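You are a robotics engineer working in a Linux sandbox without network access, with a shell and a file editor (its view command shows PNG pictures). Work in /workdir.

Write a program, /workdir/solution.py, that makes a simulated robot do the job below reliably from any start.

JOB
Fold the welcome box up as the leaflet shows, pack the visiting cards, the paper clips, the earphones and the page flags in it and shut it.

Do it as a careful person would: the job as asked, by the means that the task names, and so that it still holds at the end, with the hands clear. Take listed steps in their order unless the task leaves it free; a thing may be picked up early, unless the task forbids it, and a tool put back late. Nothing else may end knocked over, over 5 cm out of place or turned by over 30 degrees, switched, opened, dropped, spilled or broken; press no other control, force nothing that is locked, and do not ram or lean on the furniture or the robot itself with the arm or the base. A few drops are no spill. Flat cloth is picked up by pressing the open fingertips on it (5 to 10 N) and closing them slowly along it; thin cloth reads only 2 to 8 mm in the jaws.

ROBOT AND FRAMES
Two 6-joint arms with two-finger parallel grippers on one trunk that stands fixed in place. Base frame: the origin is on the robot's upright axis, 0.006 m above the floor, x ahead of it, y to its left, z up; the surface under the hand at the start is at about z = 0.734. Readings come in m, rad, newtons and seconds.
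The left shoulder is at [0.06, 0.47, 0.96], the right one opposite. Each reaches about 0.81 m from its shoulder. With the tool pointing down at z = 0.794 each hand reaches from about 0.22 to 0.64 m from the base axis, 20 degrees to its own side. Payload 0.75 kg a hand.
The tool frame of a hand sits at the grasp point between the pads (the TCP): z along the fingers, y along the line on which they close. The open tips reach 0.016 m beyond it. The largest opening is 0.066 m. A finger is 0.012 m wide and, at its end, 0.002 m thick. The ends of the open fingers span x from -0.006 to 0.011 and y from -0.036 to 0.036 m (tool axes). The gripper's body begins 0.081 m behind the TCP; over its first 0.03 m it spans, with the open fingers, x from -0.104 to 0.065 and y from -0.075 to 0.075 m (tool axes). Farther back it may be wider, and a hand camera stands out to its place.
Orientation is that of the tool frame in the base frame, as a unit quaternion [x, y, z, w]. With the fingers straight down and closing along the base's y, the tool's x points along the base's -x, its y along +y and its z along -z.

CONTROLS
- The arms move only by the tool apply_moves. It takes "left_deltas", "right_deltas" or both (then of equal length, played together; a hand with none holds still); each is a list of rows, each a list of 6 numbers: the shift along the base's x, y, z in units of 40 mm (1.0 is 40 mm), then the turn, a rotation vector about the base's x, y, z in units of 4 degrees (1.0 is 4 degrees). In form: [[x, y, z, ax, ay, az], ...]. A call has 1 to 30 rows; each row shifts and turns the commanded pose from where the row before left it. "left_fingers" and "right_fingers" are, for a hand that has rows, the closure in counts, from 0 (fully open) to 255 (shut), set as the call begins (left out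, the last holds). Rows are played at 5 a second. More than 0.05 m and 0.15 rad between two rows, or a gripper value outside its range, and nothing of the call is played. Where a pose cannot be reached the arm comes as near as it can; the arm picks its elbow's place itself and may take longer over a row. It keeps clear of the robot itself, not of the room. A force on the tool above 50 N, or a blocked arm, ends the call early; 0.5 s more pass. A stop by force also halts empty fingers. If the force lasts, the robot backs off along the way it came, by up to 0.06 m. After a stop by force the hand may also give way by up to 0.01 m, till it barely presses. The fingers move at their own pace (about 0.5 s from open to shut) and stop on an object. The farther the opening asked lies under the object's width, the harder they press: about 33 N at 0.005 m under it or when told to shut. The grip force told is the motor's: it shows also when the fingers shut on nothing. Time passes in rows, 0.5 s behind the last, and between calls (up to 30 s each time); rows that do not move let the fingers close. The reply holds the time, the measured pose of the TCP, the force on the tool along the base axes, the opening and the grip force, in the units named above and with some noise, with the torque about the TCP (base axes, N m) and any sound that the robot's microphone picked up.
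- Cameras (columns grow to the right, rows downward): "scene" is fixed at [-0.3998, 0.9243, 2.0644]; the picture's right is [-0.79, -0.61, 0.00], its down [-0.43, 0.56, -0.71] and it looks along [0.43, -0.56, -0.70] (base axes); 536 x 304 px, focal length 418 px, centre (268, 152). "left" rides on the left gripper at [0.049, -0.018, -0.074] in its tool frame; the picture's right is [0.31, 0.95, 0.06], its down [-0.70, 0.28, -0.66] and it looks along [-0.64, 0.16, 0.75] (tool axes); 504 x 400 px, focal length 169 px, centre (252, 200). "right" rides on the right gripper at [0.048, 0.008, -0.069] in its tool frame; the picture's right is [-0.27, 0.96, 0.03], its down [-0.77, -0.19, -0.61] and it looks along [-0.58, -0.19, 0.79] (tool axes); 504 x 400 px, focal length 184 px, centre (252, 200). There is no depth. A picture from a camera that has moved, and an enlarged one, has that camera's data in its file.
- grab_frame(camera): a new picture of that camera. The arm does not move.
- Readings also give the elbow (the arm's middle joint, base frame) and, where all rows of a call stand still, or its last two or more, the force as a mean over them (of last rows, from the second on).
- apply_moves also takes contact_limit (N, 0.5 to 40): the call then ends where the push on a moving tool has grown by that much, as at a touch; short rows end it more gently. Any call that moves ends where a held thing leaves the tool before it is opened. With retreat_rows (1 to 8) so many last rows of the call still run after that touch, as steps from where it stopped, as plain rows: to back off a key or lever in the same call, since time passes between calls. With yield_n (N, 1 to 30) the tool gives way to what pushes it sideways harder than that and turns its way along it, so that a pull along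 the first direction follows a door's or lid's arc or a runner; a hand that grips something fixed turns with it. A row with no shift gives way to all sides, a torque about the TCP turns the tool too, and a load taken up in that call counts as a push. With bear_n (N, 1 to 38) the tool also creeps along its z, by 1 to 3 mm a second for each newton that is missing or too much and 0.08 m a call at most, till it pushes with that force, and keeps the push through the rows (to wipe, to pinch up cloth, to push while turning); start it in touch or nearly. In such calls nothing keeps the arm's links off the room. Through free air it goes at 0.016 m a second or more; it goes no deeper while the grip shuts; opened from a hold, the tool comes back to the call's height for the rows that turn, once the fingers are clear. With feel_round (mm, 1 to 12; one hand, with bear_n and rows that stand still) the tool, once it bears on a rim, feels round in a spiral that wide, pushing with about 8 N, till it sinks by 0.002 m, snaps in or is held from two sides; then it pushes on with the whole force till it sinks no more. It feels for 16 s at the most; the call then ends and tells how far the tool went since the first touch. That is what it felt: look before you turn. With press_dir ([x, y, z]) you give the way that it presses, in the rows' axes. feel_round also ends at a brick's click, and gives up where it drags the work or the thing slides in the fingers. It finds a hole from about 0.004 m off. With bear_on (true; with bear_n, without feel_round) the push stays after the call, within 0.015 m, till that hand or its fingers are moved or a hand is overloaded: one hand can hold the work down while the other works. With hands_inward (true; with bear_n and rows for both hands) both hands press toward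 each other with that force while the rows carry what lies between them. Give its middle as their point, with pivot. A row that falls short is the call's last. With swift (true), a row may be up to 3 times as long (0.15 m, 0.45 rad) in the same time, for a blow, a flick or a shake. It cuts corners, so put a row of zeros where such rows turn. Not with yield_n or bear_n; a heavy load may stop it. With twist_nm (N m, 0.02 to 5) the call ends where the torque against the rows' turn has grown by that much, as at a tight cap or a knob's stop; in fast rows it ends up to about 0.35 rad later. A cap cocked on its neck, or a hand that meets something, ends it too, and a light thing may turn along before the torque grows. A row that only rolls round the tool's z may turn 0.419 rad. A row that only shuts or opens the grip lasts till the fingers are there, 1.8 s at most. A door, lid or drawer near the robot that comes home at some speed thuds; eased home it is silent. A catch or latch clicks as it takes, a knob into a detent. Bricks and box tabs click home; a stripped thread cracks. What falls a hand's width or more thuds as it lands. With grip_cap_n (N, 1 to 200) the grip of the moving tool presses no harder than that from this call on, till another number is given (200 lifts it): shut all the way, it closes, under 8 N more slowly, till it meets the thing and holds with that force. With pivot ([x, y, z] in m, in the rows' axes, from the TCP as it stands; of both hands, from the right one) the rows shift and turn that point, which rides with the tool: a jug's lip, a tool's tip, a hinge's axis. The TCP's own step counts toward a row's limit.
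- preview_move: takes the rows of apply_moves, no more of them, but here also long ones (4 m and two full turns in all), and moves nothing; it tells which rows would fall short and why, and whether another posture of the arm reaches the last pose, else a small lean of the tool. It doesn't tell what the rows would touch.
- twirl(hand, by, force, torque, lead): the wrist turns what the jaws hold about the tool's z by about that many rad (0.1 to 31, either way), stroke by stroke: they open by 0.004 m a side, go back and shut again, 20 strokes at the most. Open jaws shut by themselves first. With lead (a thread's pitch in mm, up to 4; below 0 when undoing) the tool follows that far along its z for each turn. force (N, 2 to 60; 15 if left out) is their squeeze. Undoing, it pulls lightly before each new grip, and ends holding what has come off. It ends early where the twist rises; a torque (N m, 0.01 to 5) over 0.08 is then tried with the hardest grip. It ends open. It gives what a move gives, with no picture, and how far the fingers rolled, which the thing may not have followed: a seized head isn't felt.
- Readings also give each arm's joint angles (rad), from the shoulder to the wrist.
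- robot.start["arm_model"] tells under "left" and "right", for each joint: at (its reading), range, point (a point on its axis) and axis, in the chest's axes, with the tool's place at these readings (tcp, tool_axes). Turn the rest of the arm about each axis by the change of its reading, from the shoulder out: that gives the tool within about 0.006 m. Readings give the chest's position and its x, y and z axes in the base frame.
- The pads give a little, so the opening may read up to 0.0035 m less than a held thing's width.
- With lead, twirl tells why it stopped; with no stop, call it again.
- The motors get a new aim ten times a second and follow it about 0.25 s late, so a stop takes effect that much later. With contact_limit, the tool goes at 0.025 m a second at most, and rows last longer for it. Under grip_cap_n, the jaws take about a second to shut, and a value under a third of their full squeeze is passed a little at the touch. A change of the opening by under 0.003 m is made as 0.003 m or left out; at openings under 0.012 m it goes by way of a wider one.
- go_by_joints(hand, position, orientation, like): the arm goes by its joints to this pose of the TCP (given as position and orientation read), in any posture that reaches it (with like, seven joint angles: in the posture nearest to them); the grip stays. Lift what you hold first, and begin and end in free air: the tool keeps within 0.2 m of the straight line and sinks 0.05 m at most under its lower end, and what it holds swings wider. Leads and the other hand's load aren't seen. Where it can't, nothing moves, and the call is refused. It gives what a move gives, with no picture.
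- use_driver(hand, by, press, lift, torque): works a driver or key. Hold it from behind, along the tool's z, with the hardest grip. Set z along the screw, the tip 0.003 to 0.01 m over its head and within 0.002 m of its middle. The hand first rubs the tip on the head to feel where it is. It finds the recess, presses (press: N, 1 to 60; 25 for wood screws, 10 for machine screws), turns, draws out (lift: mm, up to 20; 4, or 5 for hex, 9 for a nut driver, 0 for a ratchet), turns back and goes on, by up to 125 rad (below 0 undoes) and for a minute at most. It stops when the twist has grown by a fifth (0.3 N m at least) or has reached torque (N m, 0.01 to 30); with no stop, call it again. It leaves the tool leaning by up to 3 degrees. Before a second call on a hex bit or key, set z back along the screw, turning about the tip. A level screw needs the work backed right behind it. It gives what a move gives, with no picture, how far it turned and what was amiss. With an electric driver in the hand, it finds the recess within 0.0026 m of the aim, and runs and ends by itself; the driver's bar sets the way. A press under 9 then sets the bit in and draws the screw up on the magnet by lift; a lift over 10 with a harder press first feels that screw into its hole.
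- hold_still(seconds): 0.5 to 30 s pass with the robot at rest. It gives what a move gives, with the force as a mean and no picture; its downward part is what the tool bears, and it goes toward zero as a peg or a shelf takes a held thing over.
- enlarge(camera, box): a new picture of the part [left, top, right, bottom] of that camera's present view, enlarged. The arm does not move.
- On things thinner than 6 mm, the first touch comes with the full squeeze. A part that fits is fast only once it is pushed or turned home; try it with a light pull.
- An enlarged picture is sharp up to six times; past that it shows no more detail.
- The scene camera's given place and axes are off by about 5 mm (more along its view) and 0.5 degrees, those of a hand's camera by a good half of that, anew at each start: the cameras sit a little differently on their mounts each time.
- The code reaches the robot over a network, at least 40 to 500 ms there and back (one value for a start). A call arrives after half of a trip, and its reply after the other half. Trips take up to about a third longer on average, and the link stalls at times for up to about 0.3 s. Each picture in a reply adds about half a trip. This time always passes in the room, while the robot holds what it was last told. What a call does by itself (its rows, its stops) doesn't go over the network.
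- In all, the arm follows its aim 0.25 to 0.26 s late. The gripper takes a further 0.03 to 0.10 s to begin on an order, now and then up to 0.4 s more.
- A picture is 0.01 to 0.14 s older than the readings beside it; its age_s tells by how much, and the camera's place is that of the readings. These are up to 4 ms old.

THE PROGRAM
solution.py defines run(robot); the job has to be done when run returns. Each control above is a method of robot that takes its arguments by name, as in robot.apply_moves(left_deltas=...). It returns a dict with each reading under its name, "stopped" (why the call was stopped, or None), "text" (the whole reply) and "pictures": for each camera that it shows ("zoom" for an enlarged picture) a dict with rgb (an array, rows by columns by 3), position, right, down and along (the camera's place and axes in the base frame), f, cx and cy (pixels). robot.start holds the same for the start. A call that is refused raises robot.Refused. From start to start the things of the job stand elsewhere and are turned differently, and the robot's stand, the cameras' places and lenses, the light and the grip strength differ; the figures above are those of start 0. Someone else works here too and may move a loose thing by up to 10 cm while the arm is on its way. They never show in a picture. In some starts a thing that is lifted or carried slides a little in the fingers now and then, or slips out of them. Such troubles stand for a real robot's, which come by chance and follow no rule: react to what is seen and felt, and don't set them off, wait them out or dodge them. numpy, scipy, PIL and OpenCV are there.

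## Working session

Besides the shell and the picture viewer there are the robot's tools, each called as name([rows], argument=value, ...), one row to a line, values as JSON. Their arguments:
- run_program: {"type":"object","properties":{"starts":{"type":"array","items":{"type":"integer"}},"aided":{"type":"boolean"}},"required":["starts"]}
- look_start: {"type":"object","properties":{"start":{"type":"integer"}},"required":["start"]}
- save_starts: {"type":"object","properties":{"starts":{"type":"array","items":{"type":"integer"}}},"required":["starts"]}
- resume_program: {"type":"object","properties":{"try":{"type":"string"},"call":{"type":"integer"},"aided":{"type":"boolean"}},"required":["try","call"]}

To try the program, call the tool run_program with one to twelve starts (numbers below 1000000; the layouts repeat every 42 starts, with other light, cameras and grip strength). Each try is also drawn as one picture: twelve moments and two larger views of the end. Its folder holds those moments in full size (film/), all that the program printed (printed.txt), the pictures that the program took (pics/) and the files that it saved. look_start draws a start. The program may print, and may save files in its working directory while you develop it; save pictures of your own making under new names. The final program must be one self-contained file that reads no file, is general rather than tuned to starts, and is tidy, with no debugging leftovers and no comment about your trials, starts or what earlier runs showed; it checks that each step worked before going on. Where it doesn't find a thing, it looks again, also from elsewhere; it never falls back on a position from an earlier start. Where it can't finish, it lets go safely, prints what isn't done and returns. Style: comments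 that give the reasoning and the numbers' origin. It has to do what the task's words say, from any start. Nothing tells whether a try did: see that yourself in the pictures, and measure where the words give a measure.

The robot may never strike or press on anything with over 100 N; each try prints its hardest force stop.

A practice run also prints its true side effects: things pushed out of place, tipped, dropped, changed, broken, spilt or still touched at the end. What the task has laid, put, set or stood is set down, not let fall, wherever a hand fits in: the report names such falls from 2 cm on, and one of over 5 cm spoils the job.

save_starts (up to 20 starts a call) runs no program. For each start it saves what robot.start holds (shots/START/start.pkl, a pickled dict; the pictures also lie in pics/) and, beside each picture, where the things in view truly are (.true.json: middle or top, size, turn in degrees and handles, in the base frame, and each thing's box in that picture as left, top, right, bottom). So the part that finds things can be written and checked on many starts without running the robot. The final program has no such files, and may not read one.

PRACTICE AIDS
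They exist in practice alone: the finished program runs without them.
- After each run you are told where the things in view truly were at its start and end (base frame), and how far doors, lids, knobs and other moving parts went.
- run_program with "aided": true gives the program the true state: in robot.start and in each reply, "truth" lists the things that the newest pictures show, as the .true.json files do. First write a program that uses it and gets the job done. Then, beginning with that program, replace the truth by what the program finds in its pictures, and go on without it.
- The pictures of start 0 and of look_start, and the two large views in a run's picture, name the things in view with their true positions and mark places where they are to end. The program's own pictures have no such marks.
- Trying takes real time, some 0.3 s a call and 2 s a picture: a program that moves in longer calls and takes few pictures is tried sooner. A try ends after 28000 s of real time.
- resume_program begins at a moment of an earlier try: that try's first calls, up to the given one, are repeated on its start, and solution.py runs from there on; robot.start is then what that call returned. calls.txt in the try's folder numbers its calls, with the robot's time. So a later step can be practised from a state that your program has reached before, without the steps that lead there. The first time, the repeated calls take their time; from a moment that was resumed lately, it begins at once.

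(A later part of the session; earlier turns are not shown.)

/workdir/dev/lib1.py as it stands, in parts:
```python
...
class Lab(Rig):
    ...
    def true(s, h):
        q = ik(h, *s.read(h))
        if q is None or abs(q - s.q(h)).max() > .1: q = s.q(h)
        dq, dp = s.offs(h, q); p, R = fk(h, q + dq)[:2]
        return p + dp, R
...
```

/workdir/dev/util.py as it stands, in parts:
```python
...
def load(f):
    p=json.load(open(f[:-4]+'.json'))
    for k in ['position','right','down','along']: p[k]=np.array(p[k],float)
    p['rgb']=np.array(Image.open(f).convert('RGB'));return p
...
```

```bash
cd /workdir && cat src/c_fold.py dev/e_shut.py dev/harness.py mk.sh l.sh v.sh p.sh
```

```text
# ======================================================================== folding
# The box's frame: origin on the table under the middle of the base, +y toward the lid, +x away from the robot.

# A flat panel: a point under its hinge, the way from there to its free edge, and how far that is.
Leaf = namedtuple("Leaf", "hinge out length")


def low_corner(axes, across=0.0):
    """The corner of a fingertip (12 mm wide) that is nearest the table."""
    return TIPS[0] + (6.0 if axes[2, 0] < 0 else -6.0), across, TIPS[2]


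def sweep(arm, panel, axes, tip, stations, step=5.0):
    """Takes the tip round a hinge; a station is (angle, radius, force toward the hinge, force onward)."""
    aims = []
    for angle, radius, inward, onward in stations:
        spoke, ahead = cos(angle) * panel.out + sin(angle) * EZ, cos(angle) * EZ - sin(angle) * panel.out
        aims.append(Aim(panel.hinge + radius * spoke, axes, tip, onward * ahead - inward * spoke))
    arm.follow(aims, step)
    return ahead


GRIP = 15


class Job:
    def __init__(self, rig):
        self.rig = rig
        self.back, self.front = rig.arms

    def hold(self, arm, y, newtons, lean, opening=WIDE, flipped=False):
        """Holds the card down at (0, y), with the hand leaning toward its own side, out of the other's way."""
        side = 1 if arm is self.back else -1
        axes = tool(90 * (-side if flipped else side), 0, lean * side)
        arm.go(axes, (0, y, 100), (0, y, 9), tip=low_corner(axes), opening=opening)
        arm.settle()
        if not arm.touch():
            raise Trouble('no card under the holding hand')
        arm.press(-newtons * EZ)
        arm.give_way([EZ])
        self.rig.holder = arm
        self.track()

    def let_go(self, arm, away=100):
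        self.rig.holder = None
        arm.nudge(ZERO, 90 * EZ, 110 * EZ + away * (EY if arm is self.back else -EY), force=ZERO)

    def pry(self, arm, panel, axes, top=32, lift=4):
        """Bends a flat panel up a little, so that a fingertip fits under its edge.

        No tip slides under 3 mm card. But a pad pressed on the card's edge takes it along by friction,
        and a crease bent by 30 degrees keeps about 10.
        """
        tip = low_corner(axes, WIDE / 2 * np.sign(axes[:, 1] @ panel.out))
        # The tip has to land close by: it sticks on the table, and over a long slide it jumps the edge.
        for gap in (3.0, 5.0, 1.5, 3.0, 7.0):
            spot = panel.hinge + (panel.length + gap) * panel.out
            arm.go(axes, spot + 70 * EZ, spot + 6 * EZ, tip=tip, opening=WIDE)
            arm.settle()
            arm.touch()
            arm.press(-4 * EZ)
            arm.nudge(-2 * panel.out, force=-4 * EZ - 8 * panel.out)
            arm.give_way([panel.out])
            arm.nudge(ZERO, force=-1.5 * EZ - 8 * panel.out)
            arm.give_way([panel.out])
            felt = panel._replace(hinge=arm.where() - panel.length * panel.out)
            if abs((felt.hinge - panel.hinge) @ panel.out) < 6:
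                ahead = sweep(arm, felt, axes, tip, [(10, panel.length, 8, lift), (top, panel.length, 8, lift + 1)], 4)
                # A tip that has slipped off has nothing left to push on and flies toward the hinge.
                there = (arm.aim().point - arm.where()) @ ahead < 2.5 or arm.insist([ahead], 12, within=2.5)
                if there and abs(norm(arm.where() - felt.hinge) - panel.length) < 6:
                    sweep(arm, felt, axes, tip, [(top - 5, panel.length + 8, 0, 0), (4, panel.length + 8, 0, 0)])
                    return felt, tip
            arm.press(ZERO)
            arm.nudge(10 * EZ, 40 * EZ + 10 * panel.out)
            self.track()
        raise Trouble('a panel would not come off the table')

    def fold(self, arm, panel, axes, over):
        """Folds a flat panel to `over` degrees and holds it there; the crease keeps about 0.62 of that."""
        felt, tip = self.pry(arm, panel, axes)
        arm.settle()
        edge, radius = panel.length, panel.length - 10
        under = [(4, edge - 5, 3, 0), (15, edge - 5, 5, 3), (30, edge - 7, 4, 4), (45, radius, 1, 4)]
        sweep(arm, felt, axes, tip, under, 4)
        ahead = sweep(arm, felt, axes, tip, [(angle, radius, 0, 3) for angle in [*np.arange(60, over - 5, 15), over]])
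        arm.insist([ahead], 10)
        self.rig.wait(15)       # the crease goes on setting for about that long
        sweep(arm, felt, axes, tip, [(over - 20, radius + 4, 0, 0), (110, edge, 0, 0), (80, edge + 8, 0, 0)], 10)
        arm.go(axes, felt.hinge + 15 * panel.out + 90 * EZ, tip=tip)
        self.track()

    def grip_wall(self):
        """The front hand takes the tray by its double wall."""
        arm = self.front
        arm.go(tool(180, -8), (0, -78, 110), (0, -78, 60), opening=36)
        arm.settle()
        arm.go(tool(180, -8), (0, -78, GRIP), step=10)
        arm.nudge(ZERO, ZERO, ZERO, opening=3)

    def slide_tray(self, y):
        self.front.nudge(y * EY, step=10)
        self.rig.frame = self.rig.frame.moved(0, y)
        self.track()

    def release_wall(self):
        self.rig.holder = None
        self.front.nudge(ZERO, ZERO, force=ZERO, opening=36)
        self.front.nudge(90 * EZ)

    def lift_lid(self, length):
        """The front hand rocks the gripped tray forward, so that the other gets its fingers under the lid."""
        arm, axes, edge = self.back, tool(180, 0, 70), np.array([0.0, -83.0, 0.0])

        def rocked(tilt):
            return Aim(edge + turn(EX, tilt) @ [0, 5, GRIP], turn(EX, tilt) @ tool(180, -8))

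        arm.go(axes, (0, 350, 150), (0, 345, 95), opening=0)
        self.front.follow([rocked(tilt) for tilt in (10, 20, 28)], 5)
        arm.go(axes, (0, 130.6 + length - 30, 55), step=12)
        self.front.follow([rocked(tilt) for tilt in (20, 10, 0)], 5)
        self.release_wall()

    def raise_back_wall(self):
        arm, axes, wall, tip = self.back, tool(180, 0, 41), Leaf(np.array([0.0, 81.5, 0.0]), EY, 49.1), (2, 1, 16)
        self.track()
        self.hold(self.front, -18, 28, 26, flipped=True)
        arm.follow([Aim((0, 215, 100), tool(180, 0, 70), tip), Aim((0, 165, 115), tool(180, 0, 70), tip), Aim((0, 142, 60), tool(180, 0, 62), tip), Aim((0, 134, 28), tool(180, 0, 44), tip), Aim((0, 136, 6), axes, tip)], 8)
        arm.settle()
        arm.touch()
        arm.press(-4 * EZ)
        arm.nudge(-2 * wall.out, force=-3 * EZ - 10 * wall.out)
        arm.give_way([wall.out])
        arm.nudge(ZERO, force=-1.5 * EZ - 10 * wall.out)
        arm.give_way([wall.out])
        felt = wall._replace(hinge=arm.where() - wall.length * wall.out)
        sweep(arm, felt, axes, tip, [(angle, wall.length, 10 - angle / 15, 5) for angle in (10, 25, 40, 55, 70, 84)], 4)
        say(self, 'up')
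        self.rig.wait(15)
        sweep(arm, wall, tool(180, 0, 55), tip, [(70, 52, 0, 0), (35, 65, 0, 0), (25, 260, 0, 0)], 15)

    def lay_lid(self):
        arm, wall = self.back, Leaf(np.array([0.0, 81.5, 1.5]), EY, 49.1)
        arm.go(tool(90, 0, 30), (0, 300, 180))
        arm.go(tool(90), (0, 260, 270), (0, 85, 270), (0, 85, 195))
        sweep(arm, wall, tool(90), TIPS, [(angle, 190, 0, 0) for angle in range(75, 0, -10)] + [(1, 190, 0, -3)], 15)
        self.rig.wait(15)
        arm.go(tool(90), (0, 270, 150))

    def fold_lid_panels(self):
        self.front.go(tool(180, 0, -20), (0, 60, 150))
        self.hold(self.front, 156, 28, 35, flipped=True)
        for side, lean in ((1, 24), (-1, 12)):
            self.back.go(tool(180), (0, 380, 150))
            self.fold(self.back, Leaf(np.array([82.0 * side, 248, 0]), side * EX, 41.3), tool(270, 10 * side, lean), 158)
        self.back.go(tool(180), (0, 380, 150))
        self.fold(self.back, Leaf(np.array([0, 283.5, 0]), EY, 42), tool(180, 0, 14), 160)
        self.back.go(tool(180), (0, 380, 150))

    def shut(self, *angles):
        arm = self.back
        for angle in angles:
            lower = np.array([0, 83.0, 38.0])
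            span = np.array([0, 81.5, 50.6]) + turn(EX, angle) @ [0, 1.5, 48] - lower
            arm.go(tool(180, 0, np.degrees(np.arctan2(span[2], -span[1]))), lower, tip=(2, norm(span) / 2, 16), force=(0, -7, -3), step=4, opening=norm(span))
def experiment(job):
    L, R = job.back, job.front; job.track()
    ax = tool(270, 0, -45); tip = (-4, 0, 16)
    job.shut(62); say(job, 'half'); job.track()
    job.rig.holder = None; L.press((0, -1, -3)); R.nudge(-15 * EY, force=ZERO, step=2); job.track(); say(job, 'R off'); shot(job, 250, (0, 0, 50))
    R.go(ax, (0, -105, 60), (0, -95, 90), tip=tip); R.go(ax, (0, -61, 90), tip=tip, step=4); say(job, 'pushed'); shot(job, 250, (0, 0, 50))
    a = L.aim()
    job.rig.follow({R: [Aim((0, -65, 77), ax, tip, np.array([0, 2, -2])), Aim((0, -68, 64), ax, tip, np.array([0, 2, -2]))], L: [a._replace(axes=turn(EX, t) @ a.axes) for t in (5, 10)]}, 3, {L: 54}); say(job, 'down'); shot(job, 250, (0, 0, 50))
    R.go(ax, (0, -95, 64), (0, -85, 110), (0, -50, 110), tip=tip, step=8); say(job, 'R off'); shot(job, 250, (0, 0, 50))
    for z in (75, 65, 61, 58, 55): R.go(ax, (0, -53, z), tip=tip, step=3, force=(0, 0, -3))
    say(job, 'shut'); shot(job, 250, (0, 0, 50))
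    L.nudge(ZERO, 20 * EY + 20 * EZ, 150 * EY + 100 * EZ, force=ZERO, step=8); job.let_go(R); say(job, 'free'); shot(job, 250, (0, 0, 50))

# ---- dev harness
import pickle, sys
np.set_printoptions(precision=1, suppress=True, linewidth=200)
CAL = {16: dict(left=[-5.9, 4.0, -7.5, 23.8, -9.2, 23.7, -0.0, -6.0, -5.2, -2.9, -2.5, 0.1, -2.8, 2.0, -1.2, -0.1, 0.0, -2.8, -5.9], right=[-13.4, 1.5, -7.8, 46.3, -12.1, -42.3, 4.7, -0.4, -3.6, -0.8, -3.7, -0.1, -3.4, -4.0, -3.7, 0.0, -0.0, -4.9, -2.4], box=([0.3665, -0.0171, 0.7478], -2.35)),
 12: dict(left=[13.5, 0.9, -0.4, -47.7, 16.0, -32.5, 1.2, -2.1, 1.1, -3.9, -4.3, 0.6, 2.4, -2.4, -2.8, 0.1, -0.2, -3.3, -6.0], right=[5.3, 1.7, 1.4, -21.4, 4.4, 67.2, 1.1, 3.0, -2.5, -2.4, -2.5, 0.3, 1.4, 1.1, 0.2, 0.0, -0.3, -4.5, -4.0], box=([0.4034, -0.0115, 0.7418], -13.2))}
SHORT = {'left side': 'LS', 'right side': 'RS', 'left front ear': 'LF', 'right front ear': 'RF', 'left back ear': 'LB', 'right back ear': 'RB', 'front wall': 'FW', 'wall top': 'WT', 'inner wall': 'IW', 'back wall': 'BW', 'lid': 'LID', 'left lid wing': 'LW', 'right lid wing': 'RW', 'lid flap': 'FL'}
def _box(x0, x1, y0, y1, z0, z1, st=8):
    g = np.stack(np.meshgrid(*[np.linspace(a, b, int(abs(b - a) / st) + 2) for a, b in ((x0, x1), (y0, y1), (z0, z1))], indexing='ij'), -1)
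    m = np.ones(g.shape[:3], bool); m[1:-1, 1:-1, 1:-1] = False
    return g[m]
_BODY = np.vstack([_box(-18, 20, -75, 75, -98, -72), _box(38, 72, -30, 30, -105, -65), _box(-112, -36, -23, 23, -135, -95), _box(-36, 22, -35, 35, -200, -100)])
def _cloud(arm, o):
    P = Posture(arm.side, joint_angles(arm.side, arm.tcp, arm.axes)); T, R, pt = P.tcp, P.axes, P.joint_points; f = []
    for s in range(0, 89, 4):
        for y in (o + .1 * s, o + min(.47 * s, 17 + .3 * (s - 36), 25.5)):
            for x in np.linspace(max(-2 - .36 * s, -26), min(8 + .3 * s, 28), 4): f += [(x, y, 16 - s), (x, -y, 16 - s)]
    a = (pt[3] + (pt[2] - pt[3]) * np.linspace(0, 1, 20)[:, None])[:, None] + np.vstack([np.eye(3), -np.eye(3)]) * 30
    return T + np.array(f) @ R.T, np.vstack([T + _BODY @ R.T, a.reshape(-1, 3)])
import io
class _P(pickle.Pickler):
    def persistent_id(p, o): return 'spy' if type(o) is Spy else o.__name__ if isinstance(o, type) and globals().get(o.__name__) is o else None
def freeze(o):
    b = io.BytesIO(); _P(b).dump(o); return b.getvalue()
class Spy:
    """wraps the robot: counts calls, logs, saves state"""
    def __init__(s, robot):
        s.robot = robot; s.start = robot.start; s.Refused = robot.Refused; s.n = 0; s.job = None; s.states = {}; s.th = {}; s.old = []; s.oldbox = ''
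        s.dry = type(robot).__name__ == 'Dry'; s.f = open('/dev/null' if s.dry else 'log.txt', 'w'); s.note(robot.start); s.r = robot.start; s.op = {}; s.pics = []
    def note(s, r):
        t = r.get('truth') or []
        if isinstance(t, dict): t = t['things']
        s.fresh = {x['name']: x for x in t}; s.th.update(s.fresh)
    def ang(s): return {b: s.th['welcome box ' + a]['now'] for a, b in SHORT.items() if 'welcome box ' + a in s.th}
    def frame(s):
        f = s.job.rig.frame; yaw = f.yaw
        if s.dry or 'welcome box' not in s.th: return f
        c = np.array(s.th['welcome box']['centre']) * 1000
        for n, sg, off in (('back wall', 0, (0, 81.5)), ('front wall', 180, (0, -81.6)), ('left side', 90, (-86.5, 0)), ('right side', -90, (86.5, 0))):
            if 'welcome box ' + n in s.fresh:
                t = s.fresh['welcome box ' + n]; a = t['axis']; yaw = np.degrees(np.arctan2(a[1], a[0])) - sg
                if 'welcome box' not in s.fresh: c = np.array(t['pivot']) * 1000 - turn(EZ, yaw) @ [*off, 0]
                yaw = (yaw + 90) % 180 - 90; break
        return Frame([c[0], c[1], f.origin[2]], yaw, f.hand)
    def changes(s):
        now = ['%s%.0f' % kv for kv in s.ang().items() if abs(kv[1]) > .5]; o = ' '.join(a for a in now if a not in s.old); s.old = now
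        if 'welcome box' in s.th:
            f = s.frame(); g = s.job.rig.frame; v = ' box%.0f,%.0f,%.0f' % (*g.from_base(f.origin)[:2], (f.yaw - g.yaw) * g.hand) + (' tilt%d' % s.th['welcome box']['tilt'] if s.th['welcome box']['tilt'] else '')
            v = v.replace('-0', '0')
            if v != s.oldbox: o += v
            s.oldbox = v
        return o
    def __getattr__(s, name):
        def call(**k):
            r = getattr(s.robot, name)(**k); s.n += 1; s.note(r); s.k = k
            if name in ('grab_frame', 'enlarge'):
                s.f.write('%d %s %s %s\n' % (s.n, s.caller(), name, k['camera'])); s.pics.append((s.n, s.ang(), dict(s.th)))
            else: s.r = r
            return r
        return call
    def caller(s):
        f = sys._getframe(2); o = []
        while f and len(o) < 2:
            if type(f.f_locals.get('self')).__name__ not in ('Arm', 'Rig') and f.f_code.co_name not in ('_take', 'call', 'sweep', '<lambda>', 'g'): o.append(f.f_code.co_name)
            elif f.f_code.co_name in ('settle', 'touch', 'press', 'insist', 'give_way'): o.append(f.f_code.co_name)
            if f.f_code.co_name == 'run': break
            f = f.f_back
        return '.'.join(o[::-1])
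    def close(s):
        s.states[s.n] = freeze(s.job); s.f.close()
        if not s.dry: pickle.dump((s.states, s.pics), open('state.pkl', 'wb'))
_take0, _set0, _follow0 = Rig.take, Arm.set_aim, Rig.follow
def _take(self, reply):
    s = self.robot
    if s.dry:
        for a in self.arms:
            P = Posture(a.side, a.q_aim); reply.update({a.name + '_position': P.tcp / 1000, a.name + '_orientation': Rotation.from_matrix(P.axes).as_quat(), a.name + '_joint angles': np.insert(a.q_aim, 2, 0), a.name + '_opening': s.op.get(a.name, 66) / 1000})
    n = len(self.sounds); _take0(self, reply)
    arms = [a for a in self.arms if a.name + '_deltas' in s.k]; arms = [a for a in arms if a is not self.holder] or arms; o = ''
    for a in arms: o += ' %s %.0f,%.0f,%.1f e%.0f,%.0f,%.0f' % (a.name[0].upper(), *a.where(), *(a.where() - a.aim().point)) + (' f%.0f,%.0f,%.0f' % tuple(a.aim().force) if a.force.any() else '') + ' F%.0f,%.0f,%.0f' % tuple(-np.array(reply[a.name + '_wrist_force']) @ self.frame.axes) + (' w%.1f' % a.opening if a.name + '_fingers' in s.k else '')
    s.f.write('%d %s%s %s %s%s\n' % (s.n, s.caller(), o.replace('-0,', '0,'), s.changes(), ' '.join(self.sounds[n:]), ' STOP ' + reply['stopped'][:70] if reply['stopped'] else '')); s.f.flush()
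def _set(self, point, axes, force):
    _set0(self, point, axes, force); s = self.rig.robot; q = self.q_aim
    if (q[2] < .35 or q[2] > 3.05 or q[4] < .25 or q[4] > 2.15 or abs(q[3]) > 3 or abs(q[5]) > 3 or q[1] > 1.18) and s.__dict__.get('w1') != s.n: s.w1 = s.n; print('UNREACH', s.n, s.caller(), self.name, self.aim().point.round(), q.round(2).tolist())
    if s.dry:
        from scipy.spatial import cKDTree
        C = [_cloud(a, s.op.get(a.name, 66) / 2) for a in self.rig.arms]
        d = cKDTree(np.vstack(C[0])).query(np.vstack(C[1]))[0].min(); z = min(c[1][:, 2].min() for c in C) - self.rig.frame.origin[2]
        pf = min(np.maximum(c[1][:, 0] - 185, c[1][:, 2] - 830).min() for c in C)
        if min(d, z, pf) < 10 and s.__dict__.get('w2') != s.n: s.w2 = s.n; print('WARN', s.n, s.caller(), 'hands %d table %d platform %d' % (d, z, pf), [a.aim().point.round() for a in self.rig.arms])
def _follow(self, paths, step=30.0, openings=None):
    for a, w in (openings or {}).items(): self.robot.op[a.name] = w
    _follow0(self, paths, step, openings)
Rig.take, Arm.set_aim, Rig.follow = _take, _set, _follow
def _saving(f):
    def g(self, *a, **k):
        f(self, *a, **k); s = self.robot
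        if not s.dry: s.states[s.n] = freeze(s.job)
    return g
Rig.play, Rig.wait = _saving(Rig.play), _saving(Rig.wait)
def say(job, tag):
    s = job.rig.robot; print(s.n, tag, 't%.0f' % s.r['clock'], ' '.join('%s%.0f' % kv for kv in s.ang().items() if abs(kv[1]) > .5))
def shot(job, size=350, at=(0, 0, 30)):
    s = job.rig.robot
    if 'sc' not in s.__dict__: s.sc = s.grab_frame(camera='scene')['pictures']['scene']
    p = s.sc; d = job.rig.frame.to_base(at) / 1000 - p['position']; z = d @ p['along']; u, v = p['cx'] + p['f'] * (d @ p['right']) / z, p['cy'] + p['f'] * (d @ p['down']) / z; h = size / 2000 * p['f'] / z
    s.enlarge(camera='scene', box=[int(max(0, u - h * 1.76)), int(max(0, v - h)), int(min(536, u + h * 1.76)), int(min(304, v + h))])
def given(job, n):
    c = CAL[n]; job.rig.frame = Frame(np.array(c['box'][0]) * 1000, c['box'][1]); job.rig.frame = job.rig.robot.frame()
    for a in job.rig.arms:
        x = np.array(c[a.name]); a.zero = x[:6] / 1000; a.give = np.r_[0, x[15:], 0] / 1000; a.shift = x[12:15]; a.aim_here()
def run(robot):
    s = Spy(robot)
    if s.dry: Arm.touch = lambda self, direction=-EZ, reach=8: self.nudge(6 * unit(direction)) or True
    if STATE:
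        class U(pickle.Unpickler):
            def persistent_load(u, n): return s if n == 'spy' else globals()[n]
        job = U(io.BytesIO(STATE)).load(); job.rig.robot = s
        if not s.dry:
            for a in job.rig.arms: a.read(robot.start)
    else: job = Job(Rig(s))
    s.job = job; s.n = CALL
    try: experiment(job)
    finally: s.close()
def _track(job): job.rig.frame = job.rig.robot.frame()
Job.track = _track
# usage: mk.sh start [run call]   builds solution.py from src + harness + dev/e1.py
python3 - "$@" <<'P'
import sys,pickle,glob
a=sys.argv
st=pickle.load(open(glob.glob('runs/%s_start%s/state.pkl'%(a[2],a[1]))[0],'rb'))[0][int(a[3])] if len(a)>2 else None
open('solution.py','w').write(''.join(open(f).read() for f in sorted(glob.glob('src/*.py')))+'STATE=%r\nCALL=%d\n'%(st,int(a[3]) if st else 0)+open('dev/harness.py').read()+open('dev/e1.py').read())
P
python3 dev/dry.py $1 2>&1 | tail -n 8 | cut -c1-200
# usage: l.sh from to [run]   lines of the newest log
d=${3:+runs/$3/}; d=${d:-$(ls -d runs/*/ | tail -n 1)}; awk -v a=$1 -v b=$2 '$1>=a && $1<=b' ${d}log.txt | cut -c1-170
d=$(ls -d runs/*/ | tail -1); python3 mont.py pics/m.png ${1:-3} ${2:-0.8} $(ls ${d}pics/*.png | grep -v /000_ | grep -v _scene | tail -n +${3:-1})
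# head of the newest printed.txt (the part that run_program's reply cuts off)
f=$(ls -d runs/*/ | tail -n 1)printed.txt; head -c -1950 $f | tail -n ${1:-60}
```

```bash
cd /workdir && cat dev/steps.py dev/env.py dev/t1.py dev/dry.py dev/e1.py dev/calmodel.py
```

```text
def hold(g, h, x, y, N=20, ln=35, f=0, flip=1):
    R = lean(90 * SIDE[h] * flip, 0, ln * SIDE[h]); o = low(R)
    g.go(h, R, (x, y, 100), (x, y, 12), off=o, f=f)
    g.go(h, R, (x, y, 1), off=o, step=.003); g.go(h, R, (x, y, 1), off=o, F=(0, 0, -N)); g.comply(h, o, [EZ]); g.say('hold', h, o); g.track(); g.holder = h
def unhold(g, h, back=120):
    p, R, F = g.aim[h]; g.holder = None
    g.move(**{h: [(p, R, np.zeros(3), np.zeros(3)), (p + g.B @ [0, .0 * SIDE[h], .09], R, np.zeros(3), np.zeros(3)), (p + g.B @ [0, back / 1000 * SIDE[h], .11], R, np.zeros(3), np.zeros(3))]})
def pry(g, h, hinge, out, R, L, top=32, Ft=4, f=0):
    out = np.array(out, float); o = low(R, (33 if f == 0 else -2) * np.sign(R[:, 1] @ out)); O = np.array([*hinge, 0.]); al = np.cross(out, EZ)
    A = lambda *p, **k: g.arc(h, O, out, R, o, p, verbose=False, **k)
    g.go(h, R, O + out * (L + 5) + EZ * 90, O + out * (L + 5) + EZ * 8, off=o, f=f); g.settle(h)
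    A((-1, L + 5, 0, 4), step=.003); O[2] = g.at(h, o)[2]
    A((0, L + 2, 2, 4), (0, L, 5, 4), (0, L, 8, 4), step=.001); g.comply(h, o, [out]); O += out * (out @ (g.at(h, o) - O) - L)
    A((10, L, 8, 0, Ft), (top, L, 8, 0, Ft + 1), step=.004); g.servo(h, o, [turn(al, top) @ EZ], tol=2, Fmax=12)
    A((top - 5, L + 8), (3, L + 8)); g.servo(h, o, [EZ], tol=1.5, Fmax=4)
    return O, o
def fold(g, h, hinge, out, R, L, over, r=39, wait=0, tag='', f=0):
    O, o = pry(g, h, hinge, out, R, L, f=f); al = np.cross(out, EZ)
    A = lambda *p, **k: g.arc(h, O, out, R, o, p, verbose=False, **k)
    A((4, L - 5, 3), (15, L - 5, 5, 0, 3), (30, L - 7, 4, 0, 4), (45, L - 10, 1, 0, 4), step=.004)
    A(*[(a, r, 0, 0, 3) for a in range(60, over - 5, 15)]); g.track(); A((over, r, 0, 0, 4)); g.servo(h, o, [turn(al, over) @ EZ], tol=1.5, Fmax=10); g.say('over', h, o)
    if wait: g.wait(wait)
    A((over - 20, r + 4), (110, r + 10), (80, L + 8), step=.01)
    g.go(h, R, O + out * 15 + EZ * 90, off=o); g.say(tag, h, o); g.track()
def side(g, sx):
    fold(g, 'left', (86.5 * sx, 55), EX * sx, turn(EY, 10 * sx) @ turn(EX, -23 - 13 * sx) @ tool(90), 49, 134, wait=15, tag='side')
def ear(g, h, sx, over=118):
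    sy = SIDE[h]
    R = lambda a: turn(EY, 10 * sx * np.clip(1.5 - a / 90, 0, 1)) @ turn(EX, -sy * (28 if sx > 0 else 8 + a / 10)) @ tool(90 * sy + sx * sy * np.clip(15 + a / 2, 0, 45))
    k = np.sign(R(0)[0, 1]) * sx; o = (3, 15 * k, 16)
    P = lambda a, r=50, z=13, o=o: g.W((sx * (90 - r * np.sin(np.radians(a))), sy * (78 + r * np.cos(np.radians(a))), z), R(a), o)
    g.go(h, R(-30), (126 * sx, 122 * sy, 90), (124 * sx, 122 * sy, 35), (116 * sx, 122 * sy, 14), off=(3, 33 * k, 16), f=0)
    g.move(**{h: [P(-5, 44, 13, (3, 33 * k, 16))]}, step=.008); g.say('ear', h, o)
    g.move(**{h: [P(a, 44 + a / 22, 13 + a / 12) for a in [*range(20, over, 14), over]]}, step=.008, fingers={h: 140}); g.say('ear', h, o); g.wait(4)
    g.move(**{h: [P(over - 30, 48, 28), P(75, 46, 35), P(70, 44, 90)]}, step=.015); g.say('ear', h, o); g.track()
def front(g):
    h = 'right'
    O, o = pry(g, h, (0, -81.6), -EY, turn(EX, 12) @ tool(180), 102.7, top=28, Ft=2)
    R = lambda l: turn(EX, l) @ tool(180)
    g.go(h, R(12), (0, -200, 50), off=o); g.go(h, R(30), (0, -205, 50), f=255); g.go(h, R(30), (0, -195, 4))
    g.arc(h, (0, -81.6, 0), -EY, R(30), TIP, [(2, 98, 2), (15, 97, 3, 0, 2), (30, 94, 2, 0, 2), (45, 90, 1, 0, 2)], verbose=False)
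    g.arc(h, (0, -81.6, 0), -EY, R(30), TIP, [(a, 90, 0, 0, 2) for a in (60, 75, 85)])
def pin_ears(g, ln=60, s=45):
    h = 'left'; R = lean(90, 0, ln); o = (8 + .32 * s, 0, 16 - s)
    g.go(h, R, (0, 84, 110), (0, 84, 66), off=o, f=0); g.settle(h)
    g.go(h, R, (0, 84, 48), off=o, F=(0, -2, -8), step=.003); g.comply(h, o, [EZ]); g.say('pin', h, o)
    for i, w in enumerate(range(60, 20, -6)):
        z = g.at(h, o)[2]
        g.go(h, R, (0, 81 - 3 * i, z - 2), off=o, f=int(255 * (1 - w / 66)), F=(0, -2, -8), step=.003); g.say('pin %.0f' % (g.r['left_opening'] * 1000), h, o)
        if g.fresh.get('welcome box left side', {'now': 0})['now'] > 90: break
    g.holder = h; g.track()
def roll(g, fw=80, r=36):
    h = 'right'; R = lambda l: turn(EX, l) @ tool(180); D = lambda a: np.array([-np.cos(np.radians(a)), np.sin(np.radians(a))]); f0 = 3
    for f, wt, iw, l in ((fw, 35, 10, 30), (fw, 55, 15, 28), (fw, 75, 15, 24), (fw, 90, 20, 20), (fw, 92, 38, 14), (fw, 92, 53, 8), (fw, 92, 66, 5), (88, 92, 78, 4), (90, 90, 90, 4)):
        top = [-81.6, 1.5] + 49.3 * D(f); y, z = top + 6.5 * D(f + wt) + r * D(f + wt + iw) + 2 * D(f + wt + iw - 90)
        w = (y - top[0] + 2.5) / np.cos(np.radians(l)); o = (3, w / 2, 16); t = np.r_[0, D(f + wt + iw + 90)]
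        g.go(h, R(l), (0, y, z), off=o, f=int(255 * (1 - w / 66)), step=.004, F=t * f0 * [1, t[1] > 0, 1]); g.servo(h, o, [EX, EY, EZ], tol=2.5, Fmax=10)
        g.say('roll%d %d,%d %.0f/%.0f' % (wt + iw, y, z, w, g.r[h + '_opening'] * 1000), h, o)
        if g.at(h, o)[2] > z + 15: break
    else: g.go(h, R(l), *[(0, y, z)] * 3, off=o, f=255, step=.004); g.say('shut %.1f' % (g.r[h + '_opening'] * 1000), h, o)
    g.go(h, R(l), (0, y, z + 1), (0, y, z + 2), (0, y, z + 3), (0, y, 100), off=o, f=60, step=.01); g.say('open', h)
def drag(g, h, R, d, N=8):
    o = low(R); goal = g.c + g.B @ np.array(d) / 1000
    for i in range(3):
        e = (goal - g.c) @ g.B * 1000; p = g.at(h, o) * [1, 1, 0] + [0, 0, 2]
        if np.linalg.norm(e) < 8: break
        g.go(h, R, p, p + e, off=o, F=unit(e) * .45 * N - N * EZ, step=.008); g.track(e); g.say('drag', h, o)
    g.go(h, R, g.at(h, o) * [1, 1, 0] + [0, 0, 2], off=o, F=-20 * EZ); g.track()
import sys,glob,pickle,json,time;sys.path.insert(0,'/workdir/dev')
exec(''.join(open(f).read() for f in sorted(glob.glob('/workdir/src/*.py'))))
from PIL import Image
from util import truth
np.set_printoptions(precision=1,suppress=True,linewidth=200)
def true_frame(th):
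    loc={'lid':(0,207.2),'left lid wing':(-100.8,210.3),'right lid wing':(100.8,210.3),'lid flap':(0,303.6),'back wall':(0,106.1),'left back ear':(-111,105.7),'right back ear':(111,105.7),'left front ear':(-111,-107.5),'right front ear':(111,-107.5),'inner wall':(0,-161.8),'front wall':(0,-106.3),'wall top':(0,-134.2)}
    A=np.array([v for k,v in loc.items() if 'welcome box '+k in th]);B=1000*np.array([th['welcome box '+k]['centre'][:2] for k in loc if 'welcome box '+k in th])
    a=A-A.mean(0);b=B-B.mean(0);ang=np.degrees(np.arctan2((a[:,0]*b[:,1]-a[:,1]*b[:,0]).sum(),(a*b).sum()));t=th['welcome box']
    return Frame(np.r_[B.mean(0)-turn(EZ,ang)[:2,:2]@A.mean(0),1000*(t['centre'][2]+sum(t['foot_top_z']))/3-1.5],ang)
def overlay(view,*sets,k=1):
    im=cv2.resize(np.uint8(np.clip(view.colour*170,0,255)),None,fx=k,fy=k)
    for P,c in zip(sets,[(0,0,255),(255,0,0),(0,255,0)]):
        for u,v in (view.pixels(P)[view.depth(P)>10]+.5)*k-.5:
            if abs(u)+abs(v)<5000: cv2.circle(im,(int(round(u)),int(round(v))),1,c,-1)
    return im
def sheet(ims,cols,scale=1,f='pics/m.png'):
    h=max(i.shape[0] for i in ims);w=max(i.shape[1] for i in ims);ims=[np.pad(i,((0,h-i.shape[0]),(0,w-i.shape[1]),(0,0))) for i in ims];ims+=[ims[0]*0]*(-len(ims)%cols)
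    Image.fromarray(cv2.resize(np.vstack([np.hstack(ims[i:i+cols]) for i in range(0,len(ims),cols)]),None,fx=scale,fy=scale,interpolation=cv2.INTER_AREA)).save('/workdir/'+f)
exec(open('dev/env.py').read())
class Rb: pass
for s in range(20):
    r=Rb();r.start=pickle.load(open(f'shots/{s}/start.pkl','rb'));rig=Rig(r);P=r.start['pictures'];t=time.time()
    V=[View(P['scene'],white_of(P['scene']))]+[View(P[a.name],white_of(P[a.name]),a) for a in rig.arms]
    f,sh=locate_box(V,Frame([400,0,740]),{},(150,250,180),12000);T=true_frame(truth(s))
    o=''
    for v in V[1:]:
        g,_=locate_box([v],f,{},(50,50,10),1000);q=fit_box(v,g,{},(20,20,20,.1,.1,.1),reaches=(25,16,12,8,5,3,2));o+=' | %d %.2f %s'%(q.points,q.share,np.degrees(q.swing))
    print(s,(f.origin-T.origin),'%.1f %.2f'%((f.yaw-T.yaw+180)%360-180,sh),o,'%.1fs'%(time.time()-t))
import sys,pickle,importlib.util,numpy as np,io,contextlib
sys.path.insert(0,'dev')
n=int(sys.argv[1])
class Dry:
    Refused=KeyError
    def __init__(s):
        s.start=pickle.load(open(f'shots/{n}/start.pkl','rb'));s.r=dict(s.start);s.r['text']='heard: click, click';s.r['stopped']=None
    def apply_moves(s,**k): return s.r
    def hold_still(s,**k): return s.r
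    def grab_frame(s,**k): return s.r
    def enlarge(s,**k): return dict(s.r,pictures={'zoom':s.r['pictures']['scene']})
b=io.StringIO(); sys.path.insert(0,'.'); import solution
try:
    with contextlib.redirect_stdout(b): solution.run(Dry())
finally: print('\n'.join(l for l in b.getvalue().split('\n') if 'UNREACH' in l or 'WARN' in l)[:1800] or 'dry ok')
def experiment(job):
    L, R = job.back, job.front; job.track()
    ax = tool(270, 0, -45); tip = (-4, 0, 16)
    job.rig.holder = None; L.press((0, -1, -3)); R.nudge(-15 * EY, force=ZERO, step=2); job.track(); say(job, 'R off')
    R.go(ax, (0, -105, 64), (0, -85, 110), (0, -50, 110), tip=tip, step=8)
    R.go(ax, (0, -53, 70), (0, -53, 57), tip=tip, step=3); say(job, 'R on')
    L.nudge(ZERO, 5 * EY + 5 * EZ, force=ZERO, step=1); say(job, 'L off');  L.nudge(20 * EY + 20 * EZ, 150 * EY + 100 * EZ, step=8); say(job, 'L off')
    R.go(ax, (0, -50, 57), tip=tip, step=1); say(job, 'R back')
    R.go(ax, (0, -50, 75), tip=tip, step=1); say(job, 'R up')
    job.let_go(R); job.rig.wait(10); say(job, 'free')
import sys;sys.path.insert(0,'dev')
from calfit import *
def chain(h,q):
    """axes & points"""
    d=np.degrees(q);R1=turn(EZ,d[0]);S=np.array([.06,-.47,.96]);R2=R1@turn(EY,d[1]);E=S+R2@[.06,0,.3]
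    R3=R2@turn(EY,d[2]-90);W=E+R3@[.3,0,0];R4=R3@turn(EX,d[3]);R5=R4@turn(EY,d[4])
    ax=np.array([EZ,R1[:,1],R1[:,1],R3[:,0],R4[:,1],R5[:,0]]);pt=np.array([S,S,E,W,W,W]);T=W+.1997*R5[:,0]
    ms=[((S+E)/2,.8,1),(E+(W-E)*.45,1.1,2),(W+(T-W)*.42,.8,5)]
    tau=np.array([sum(np.cross(p-pt[j],-9.81*m*EZ)@ax[j] for p,m,k in ms if k>=j) for j in range(6)])
    if h=='left': ax=-ax@MIR;pt=pt@MIR
    return ax,pt,tau
for run in sys.argv[1:]:
    D=pickle.load(open(run+'/cal2.pkl','rb'));c,R=D['pose'];P=OP@R.T+c
    for h in HANDS:
        ds=[d for d in D['data'] if d['h']==h and d['fit']]
        rows=[]
        for d in ds:
            q=np.delete(d['r'][h+'_joint angles'],2);ax,pt,tau=chain(h,q);pic=d['pic'];C=pic['position'];f=d['fit']
            Rt=Rot.from_quat(d['r'][h+'_orientation']).as_matrix();T=np.array(d['r'][h+'_position'])
            tw=lambda a,p:np.r_[np.cross(a,C-p),a]
            J=np.array([tw(a,p) for a,p in zip(ax,pt)]).T
            sg=np.sign(ik(h,*d['cmd'])-q)
            B=dict(base=np.array([np.r_[e,0,0,0] for e in np.eye(3)]+[tw(e,c) for e in np.eye(3)]).T,
              baset=np.array([np.r_[e,0,0,0] for e in np.eye(3)]).T,
              tcprot=np.array([tw(e,T) for e in np.eye(3)]).T,
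              cam=np.array([np.r_[e,0,0,0] for e in Rt.T]+[tw(e,C) for e in Rt.T]).T,joint=J,sag=(J*tau)[:,1:5],gain=J*(q-[.9,.4,1.4,0,1.2,0]),lash=J*sg,gsign=(J*np.tanh(tau/.05))[:,3:5])
            res=lambda x:((proj(moved(pic,x),P[f['idx']])-f['m'])*f['nn']).sum(1)
            A=np.array([(res(f['x']+1e-5*e)-res(f['x']))/1e-5 for e in np.eye(6)]).T
            Tm=np.eye(6);Tm[:3,3:]=np.array([np.cross(e,T-C) for e in np.eye(3)]).T
            cov=Tm@np.linalg.inv(A.T@A)@Tm.T*.5**2+np.diag([.0005**2]*3+[.002**2]*3)
            rows.append((B,f['x'],Tm,np.linalg.cholesky(np.linalg.inv(cov)).T))
        for ks in [('base','cam'),('baset','tcprot','cam'),('joint','cam'),('joint','cam','baset'),('joint','cam','baset','sag'),('joint','cam','base','sag'),('joint','cam','baset','sag','lash'),('joint','cam','baset','sag','gain'),('joint','cam','baset','sag','gsign')]:
            M=[np.hstack([r[0][k] for k in ks]) for r in rows]
            A=np.vstack([r[3]@r[2]@m for r,m in zip(rows,M)]+[np.eye(M[0].shape[1])/.05]);b=np.concatenate([r[3]@r[2]@r[1] for r in rows]+[np.zeros(M[0].shape[1])])
            x=np.linalg.lstsq(A,b,rcond=None)[0];e=np.array([r[2]@(r[1]-m@x) for r,m in zip(rows,M)])
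            print(h,ks,'pos',np.round(e[:,:3].std(0)*1000,1),'rot',np.round(np.degrees(e[:,3:].std(0)),2))
            if ks[-1] in('lash',):
                i=0
                for k in ks: n=rows[0][0][k].shape[1];print('     ',k,np.round(x[i:i+n]*1000,1));i+=n
```

```bash
cd /workdir && python3 - <<'P'
import json,glob
print(glob.glob('shots/16/*'), glob.glob('shots/16/pics/*'))
t=json.load(open(glob.glob('shots/16/pics/*scene*.true.json')[0]))
t=t['things'] if isinstance(t,dict) else t
for x in t:
    if not x['name'].startswith('welcome box ') or 'lid flap' in x['name']: print(x)
P
```

```text
['shots/16/start.pkl', 'shots/16/pics'] ['shots/16/pics/000_scene.png', 'shots/16/pics/000_left.json', 'shots/16/pics/000_left.png', 'shots/16/pics/000_scene.json', 'shots/16/pics/000_scene.true.json', 'shots/16/pics/000_right.true.json', 'shots/16/pics/000_right.png', 'shots/16/pics/000_left.true.json', 'shots/16/pics/000_right.json']
{'name': 'welcome box', 'centre': [0.366, -0.017, 0.749], 'size': [0.173, 0.163, 0.003], 'yaw': -2.0, 'tilt': 0, 'foot_top_z': [0.748, 0.751], 'box': [200, 173, 274, 221]}
{'name': 'visiting cards', 'centre': [0.567, 0.383, 0.758], 'size': [0.088, 0.054, 0.02], 'yaw': -18.0, 'tilt': 0, 'foot_top_z': [0.748, 0.768], 'box': [204, 93, 227, 110]}
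{'name': 'paper clips', 'centre': [0.58, -0.365, 0.757], 'size': [0.061, 0.042, 0.019], 'yaw': 79.0, 'tilt': 0, 'foot_top_z': [0.748, 0.766], 'box': [354, 212, 379, 237]}
{'name': 'earphones', 'centre': [0.421, -0.372, 0.759], 'size': [0.065, 0.046, 0.023], 'yaw': 132.0, 'tilt': 0, 'foot_top_z': [0.748, 0.77], 'box': [320, 250, 345, 272]}
{'name': 'page flags', 'centre': [0.61, 0.256, 0.756], 'size': [0.053, 0.044, 0.017], 'yaw': 101.0, 'tilt': 0, 'foot_top_z': [0.748, 0.764]}
{'name': 'welcome box lid flap', 'centre': [0.379, 0.286, 0.749], 'handles': [[0.379, 0.299, 0.749]], 'moves': 'turns', 'axis': [1.0, -0.04, 0.0], 'pivot': [0.378, 0.266, 0.749], 'now': 0.0, 'shut_open': [90.0, 0.0], 'box': [170, 127, 208, 152]}
```

View /workdir/start0/pics/000_scene.png

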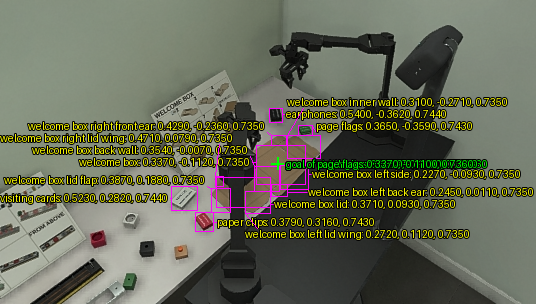

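```bash
cd /workdir && df -h . | tail -1 && du -sh runs && ls runs/045_start16 runs/045_start16/pics | head -30 && head -5 runs/045_start16/calls.txt && grep -n "enlarge\|grab" runs/045_start16/calls.txt | tail -4 && cat dev/util.py dev/lay.py && python3 dev/lay.py; ls pics | head -30
```

```text
/dev/vda        252G  1.7G   80G   3% /
324M	runs
runs/045_start16:
calls.txt
film
film.png
log.txt
pics
printed.txt
solution.py
state.pkl

runs/045_start16/pics:
389_scene.json
389_scene.png
390_zoom.json
390_zoom.png
393_zoom.json
393_zoom.png
395_zoom.json
395_zoom.png
397_zoom.json
397_zoom.png
403_zoom.json
403_zoom.png
406_zoom.json
406_zoom.png
1 3.2 s apply_moves
2 3.3 s grab_frame
3 8.2 s apply_moves
4 9.6 s apply_moves
5 10.7 s apply_moves
345:345 766.6 s enlarge
347:347 770.3 s enlarge
353:353 777.4 s enlarge
356:356 785.5 s enlarge
import json,numpy as np,cv2
from PIL import Image
def load(f):
    p=json.load(open(f[:-4]+'.json'))
    for k in ['position','right','down','along']: p[k]=np.array(p[k],float)
    p['rgb']=np.array(Image.open(f).convert('RGB'));return p
def proj(p,X):
    d=np.asarray(X)-p['position']; z=d@p['along']
    return np.stack([p['cx']+p['f']*(d@p['right'])/z,p['cy']+p['f']*(d@p['down'])/z],-1)
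def truth(s):
    th={}
    for c in ['scene','left','right']:
        for t in json.load(open(f'/workdir/shots/{s}/pics/000_{c}.true.json'))['things']: th[t['name']]=t
    return th
import sys;sys.path.insert(0,'dev')
from util import *
HALF=np.array([(0,-184.3),(81,-184.3),(84,-133),(90.2,-138),(123.5,-138),(133.8,-118),(135.8,-79),(135.8,79),(133.8,114.7),(123.5,134.7),(82.8,137.5),(107.3,154.6),(123.3,183),(123.3,262),(76.5,285.5),(65.2,325.5),(0,325.5)])
O=np.vstack([HALF,HALF[::-1]*[-1,1]])
R=lambda a:np.array([[np.cos(np.radians(a)),np.sin(np.radians(a))],[-np.sin(np.radians(a)),np.cos(np.radians(a))]])
T=[]
for s in range(20):
    th=truth(s);im=np.full((210,390,3),255,np.uint8);px=lambda P:np.c_[195-P[:,1]/3.2,260-P[:,0]/3.2].astype(np.int32)
    b=th['welcome box'];a=th['welcome box lid' if 'welcome box lid' in th else 'welcome box back wall']['axis'];yaw=np.degrees(np.arctan2(a[1],a[0]))
    cv2.fillPoly(im,[px(O@R(yaw)+np.array(b['centre'][:2])*1000)],(220,180,120))
    cv2.polylines(im,[px(O@R(0 if abs(yaw)<90 else 180)+[396,0])],True,(0,0,255))
    for n,t in th.items():
        if 'size' in t and 'centre' in t and n!='welcome box':
            c={'visiting cards':(170,170,255),'paper clips':(255,0,0),'earphones':(0,0,0),'page flags':(0,170,0)}.get(n,(150,150,150))
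            cv2.fillPoly(im,[px((np.array([[1,1],[1,-1],[-1,-1],[-1,1]])*t['size'][:2]/2@R(t['yaw'])+t['centre'][:2])*1000)],c)
    cv2.putText(im,'%d: %d,%d %d'%(s,b['centre'][0]*1000,b['centre'][1]*1000,yaw),(3,203),0,.45,(0,0,0));im[-1]=0;im[:,-1]=0;T.append(im)
Image.fromarray(np.vstack([np.hstack(T[i:i+4]) for i in range(0,20,4)])).save('pics/m.png')
print(th['welcome box leaflet'])
m.png
m2.pngTraceback (most recent call last):
  File "/workdir/dev/lay.py", line 18, in <module>
    print(th['welcome box leaflet'])
          ~~^^^^^^^^^^^^^^^^^^^^^^^
KeyError: 'welcome box leaflet'
```

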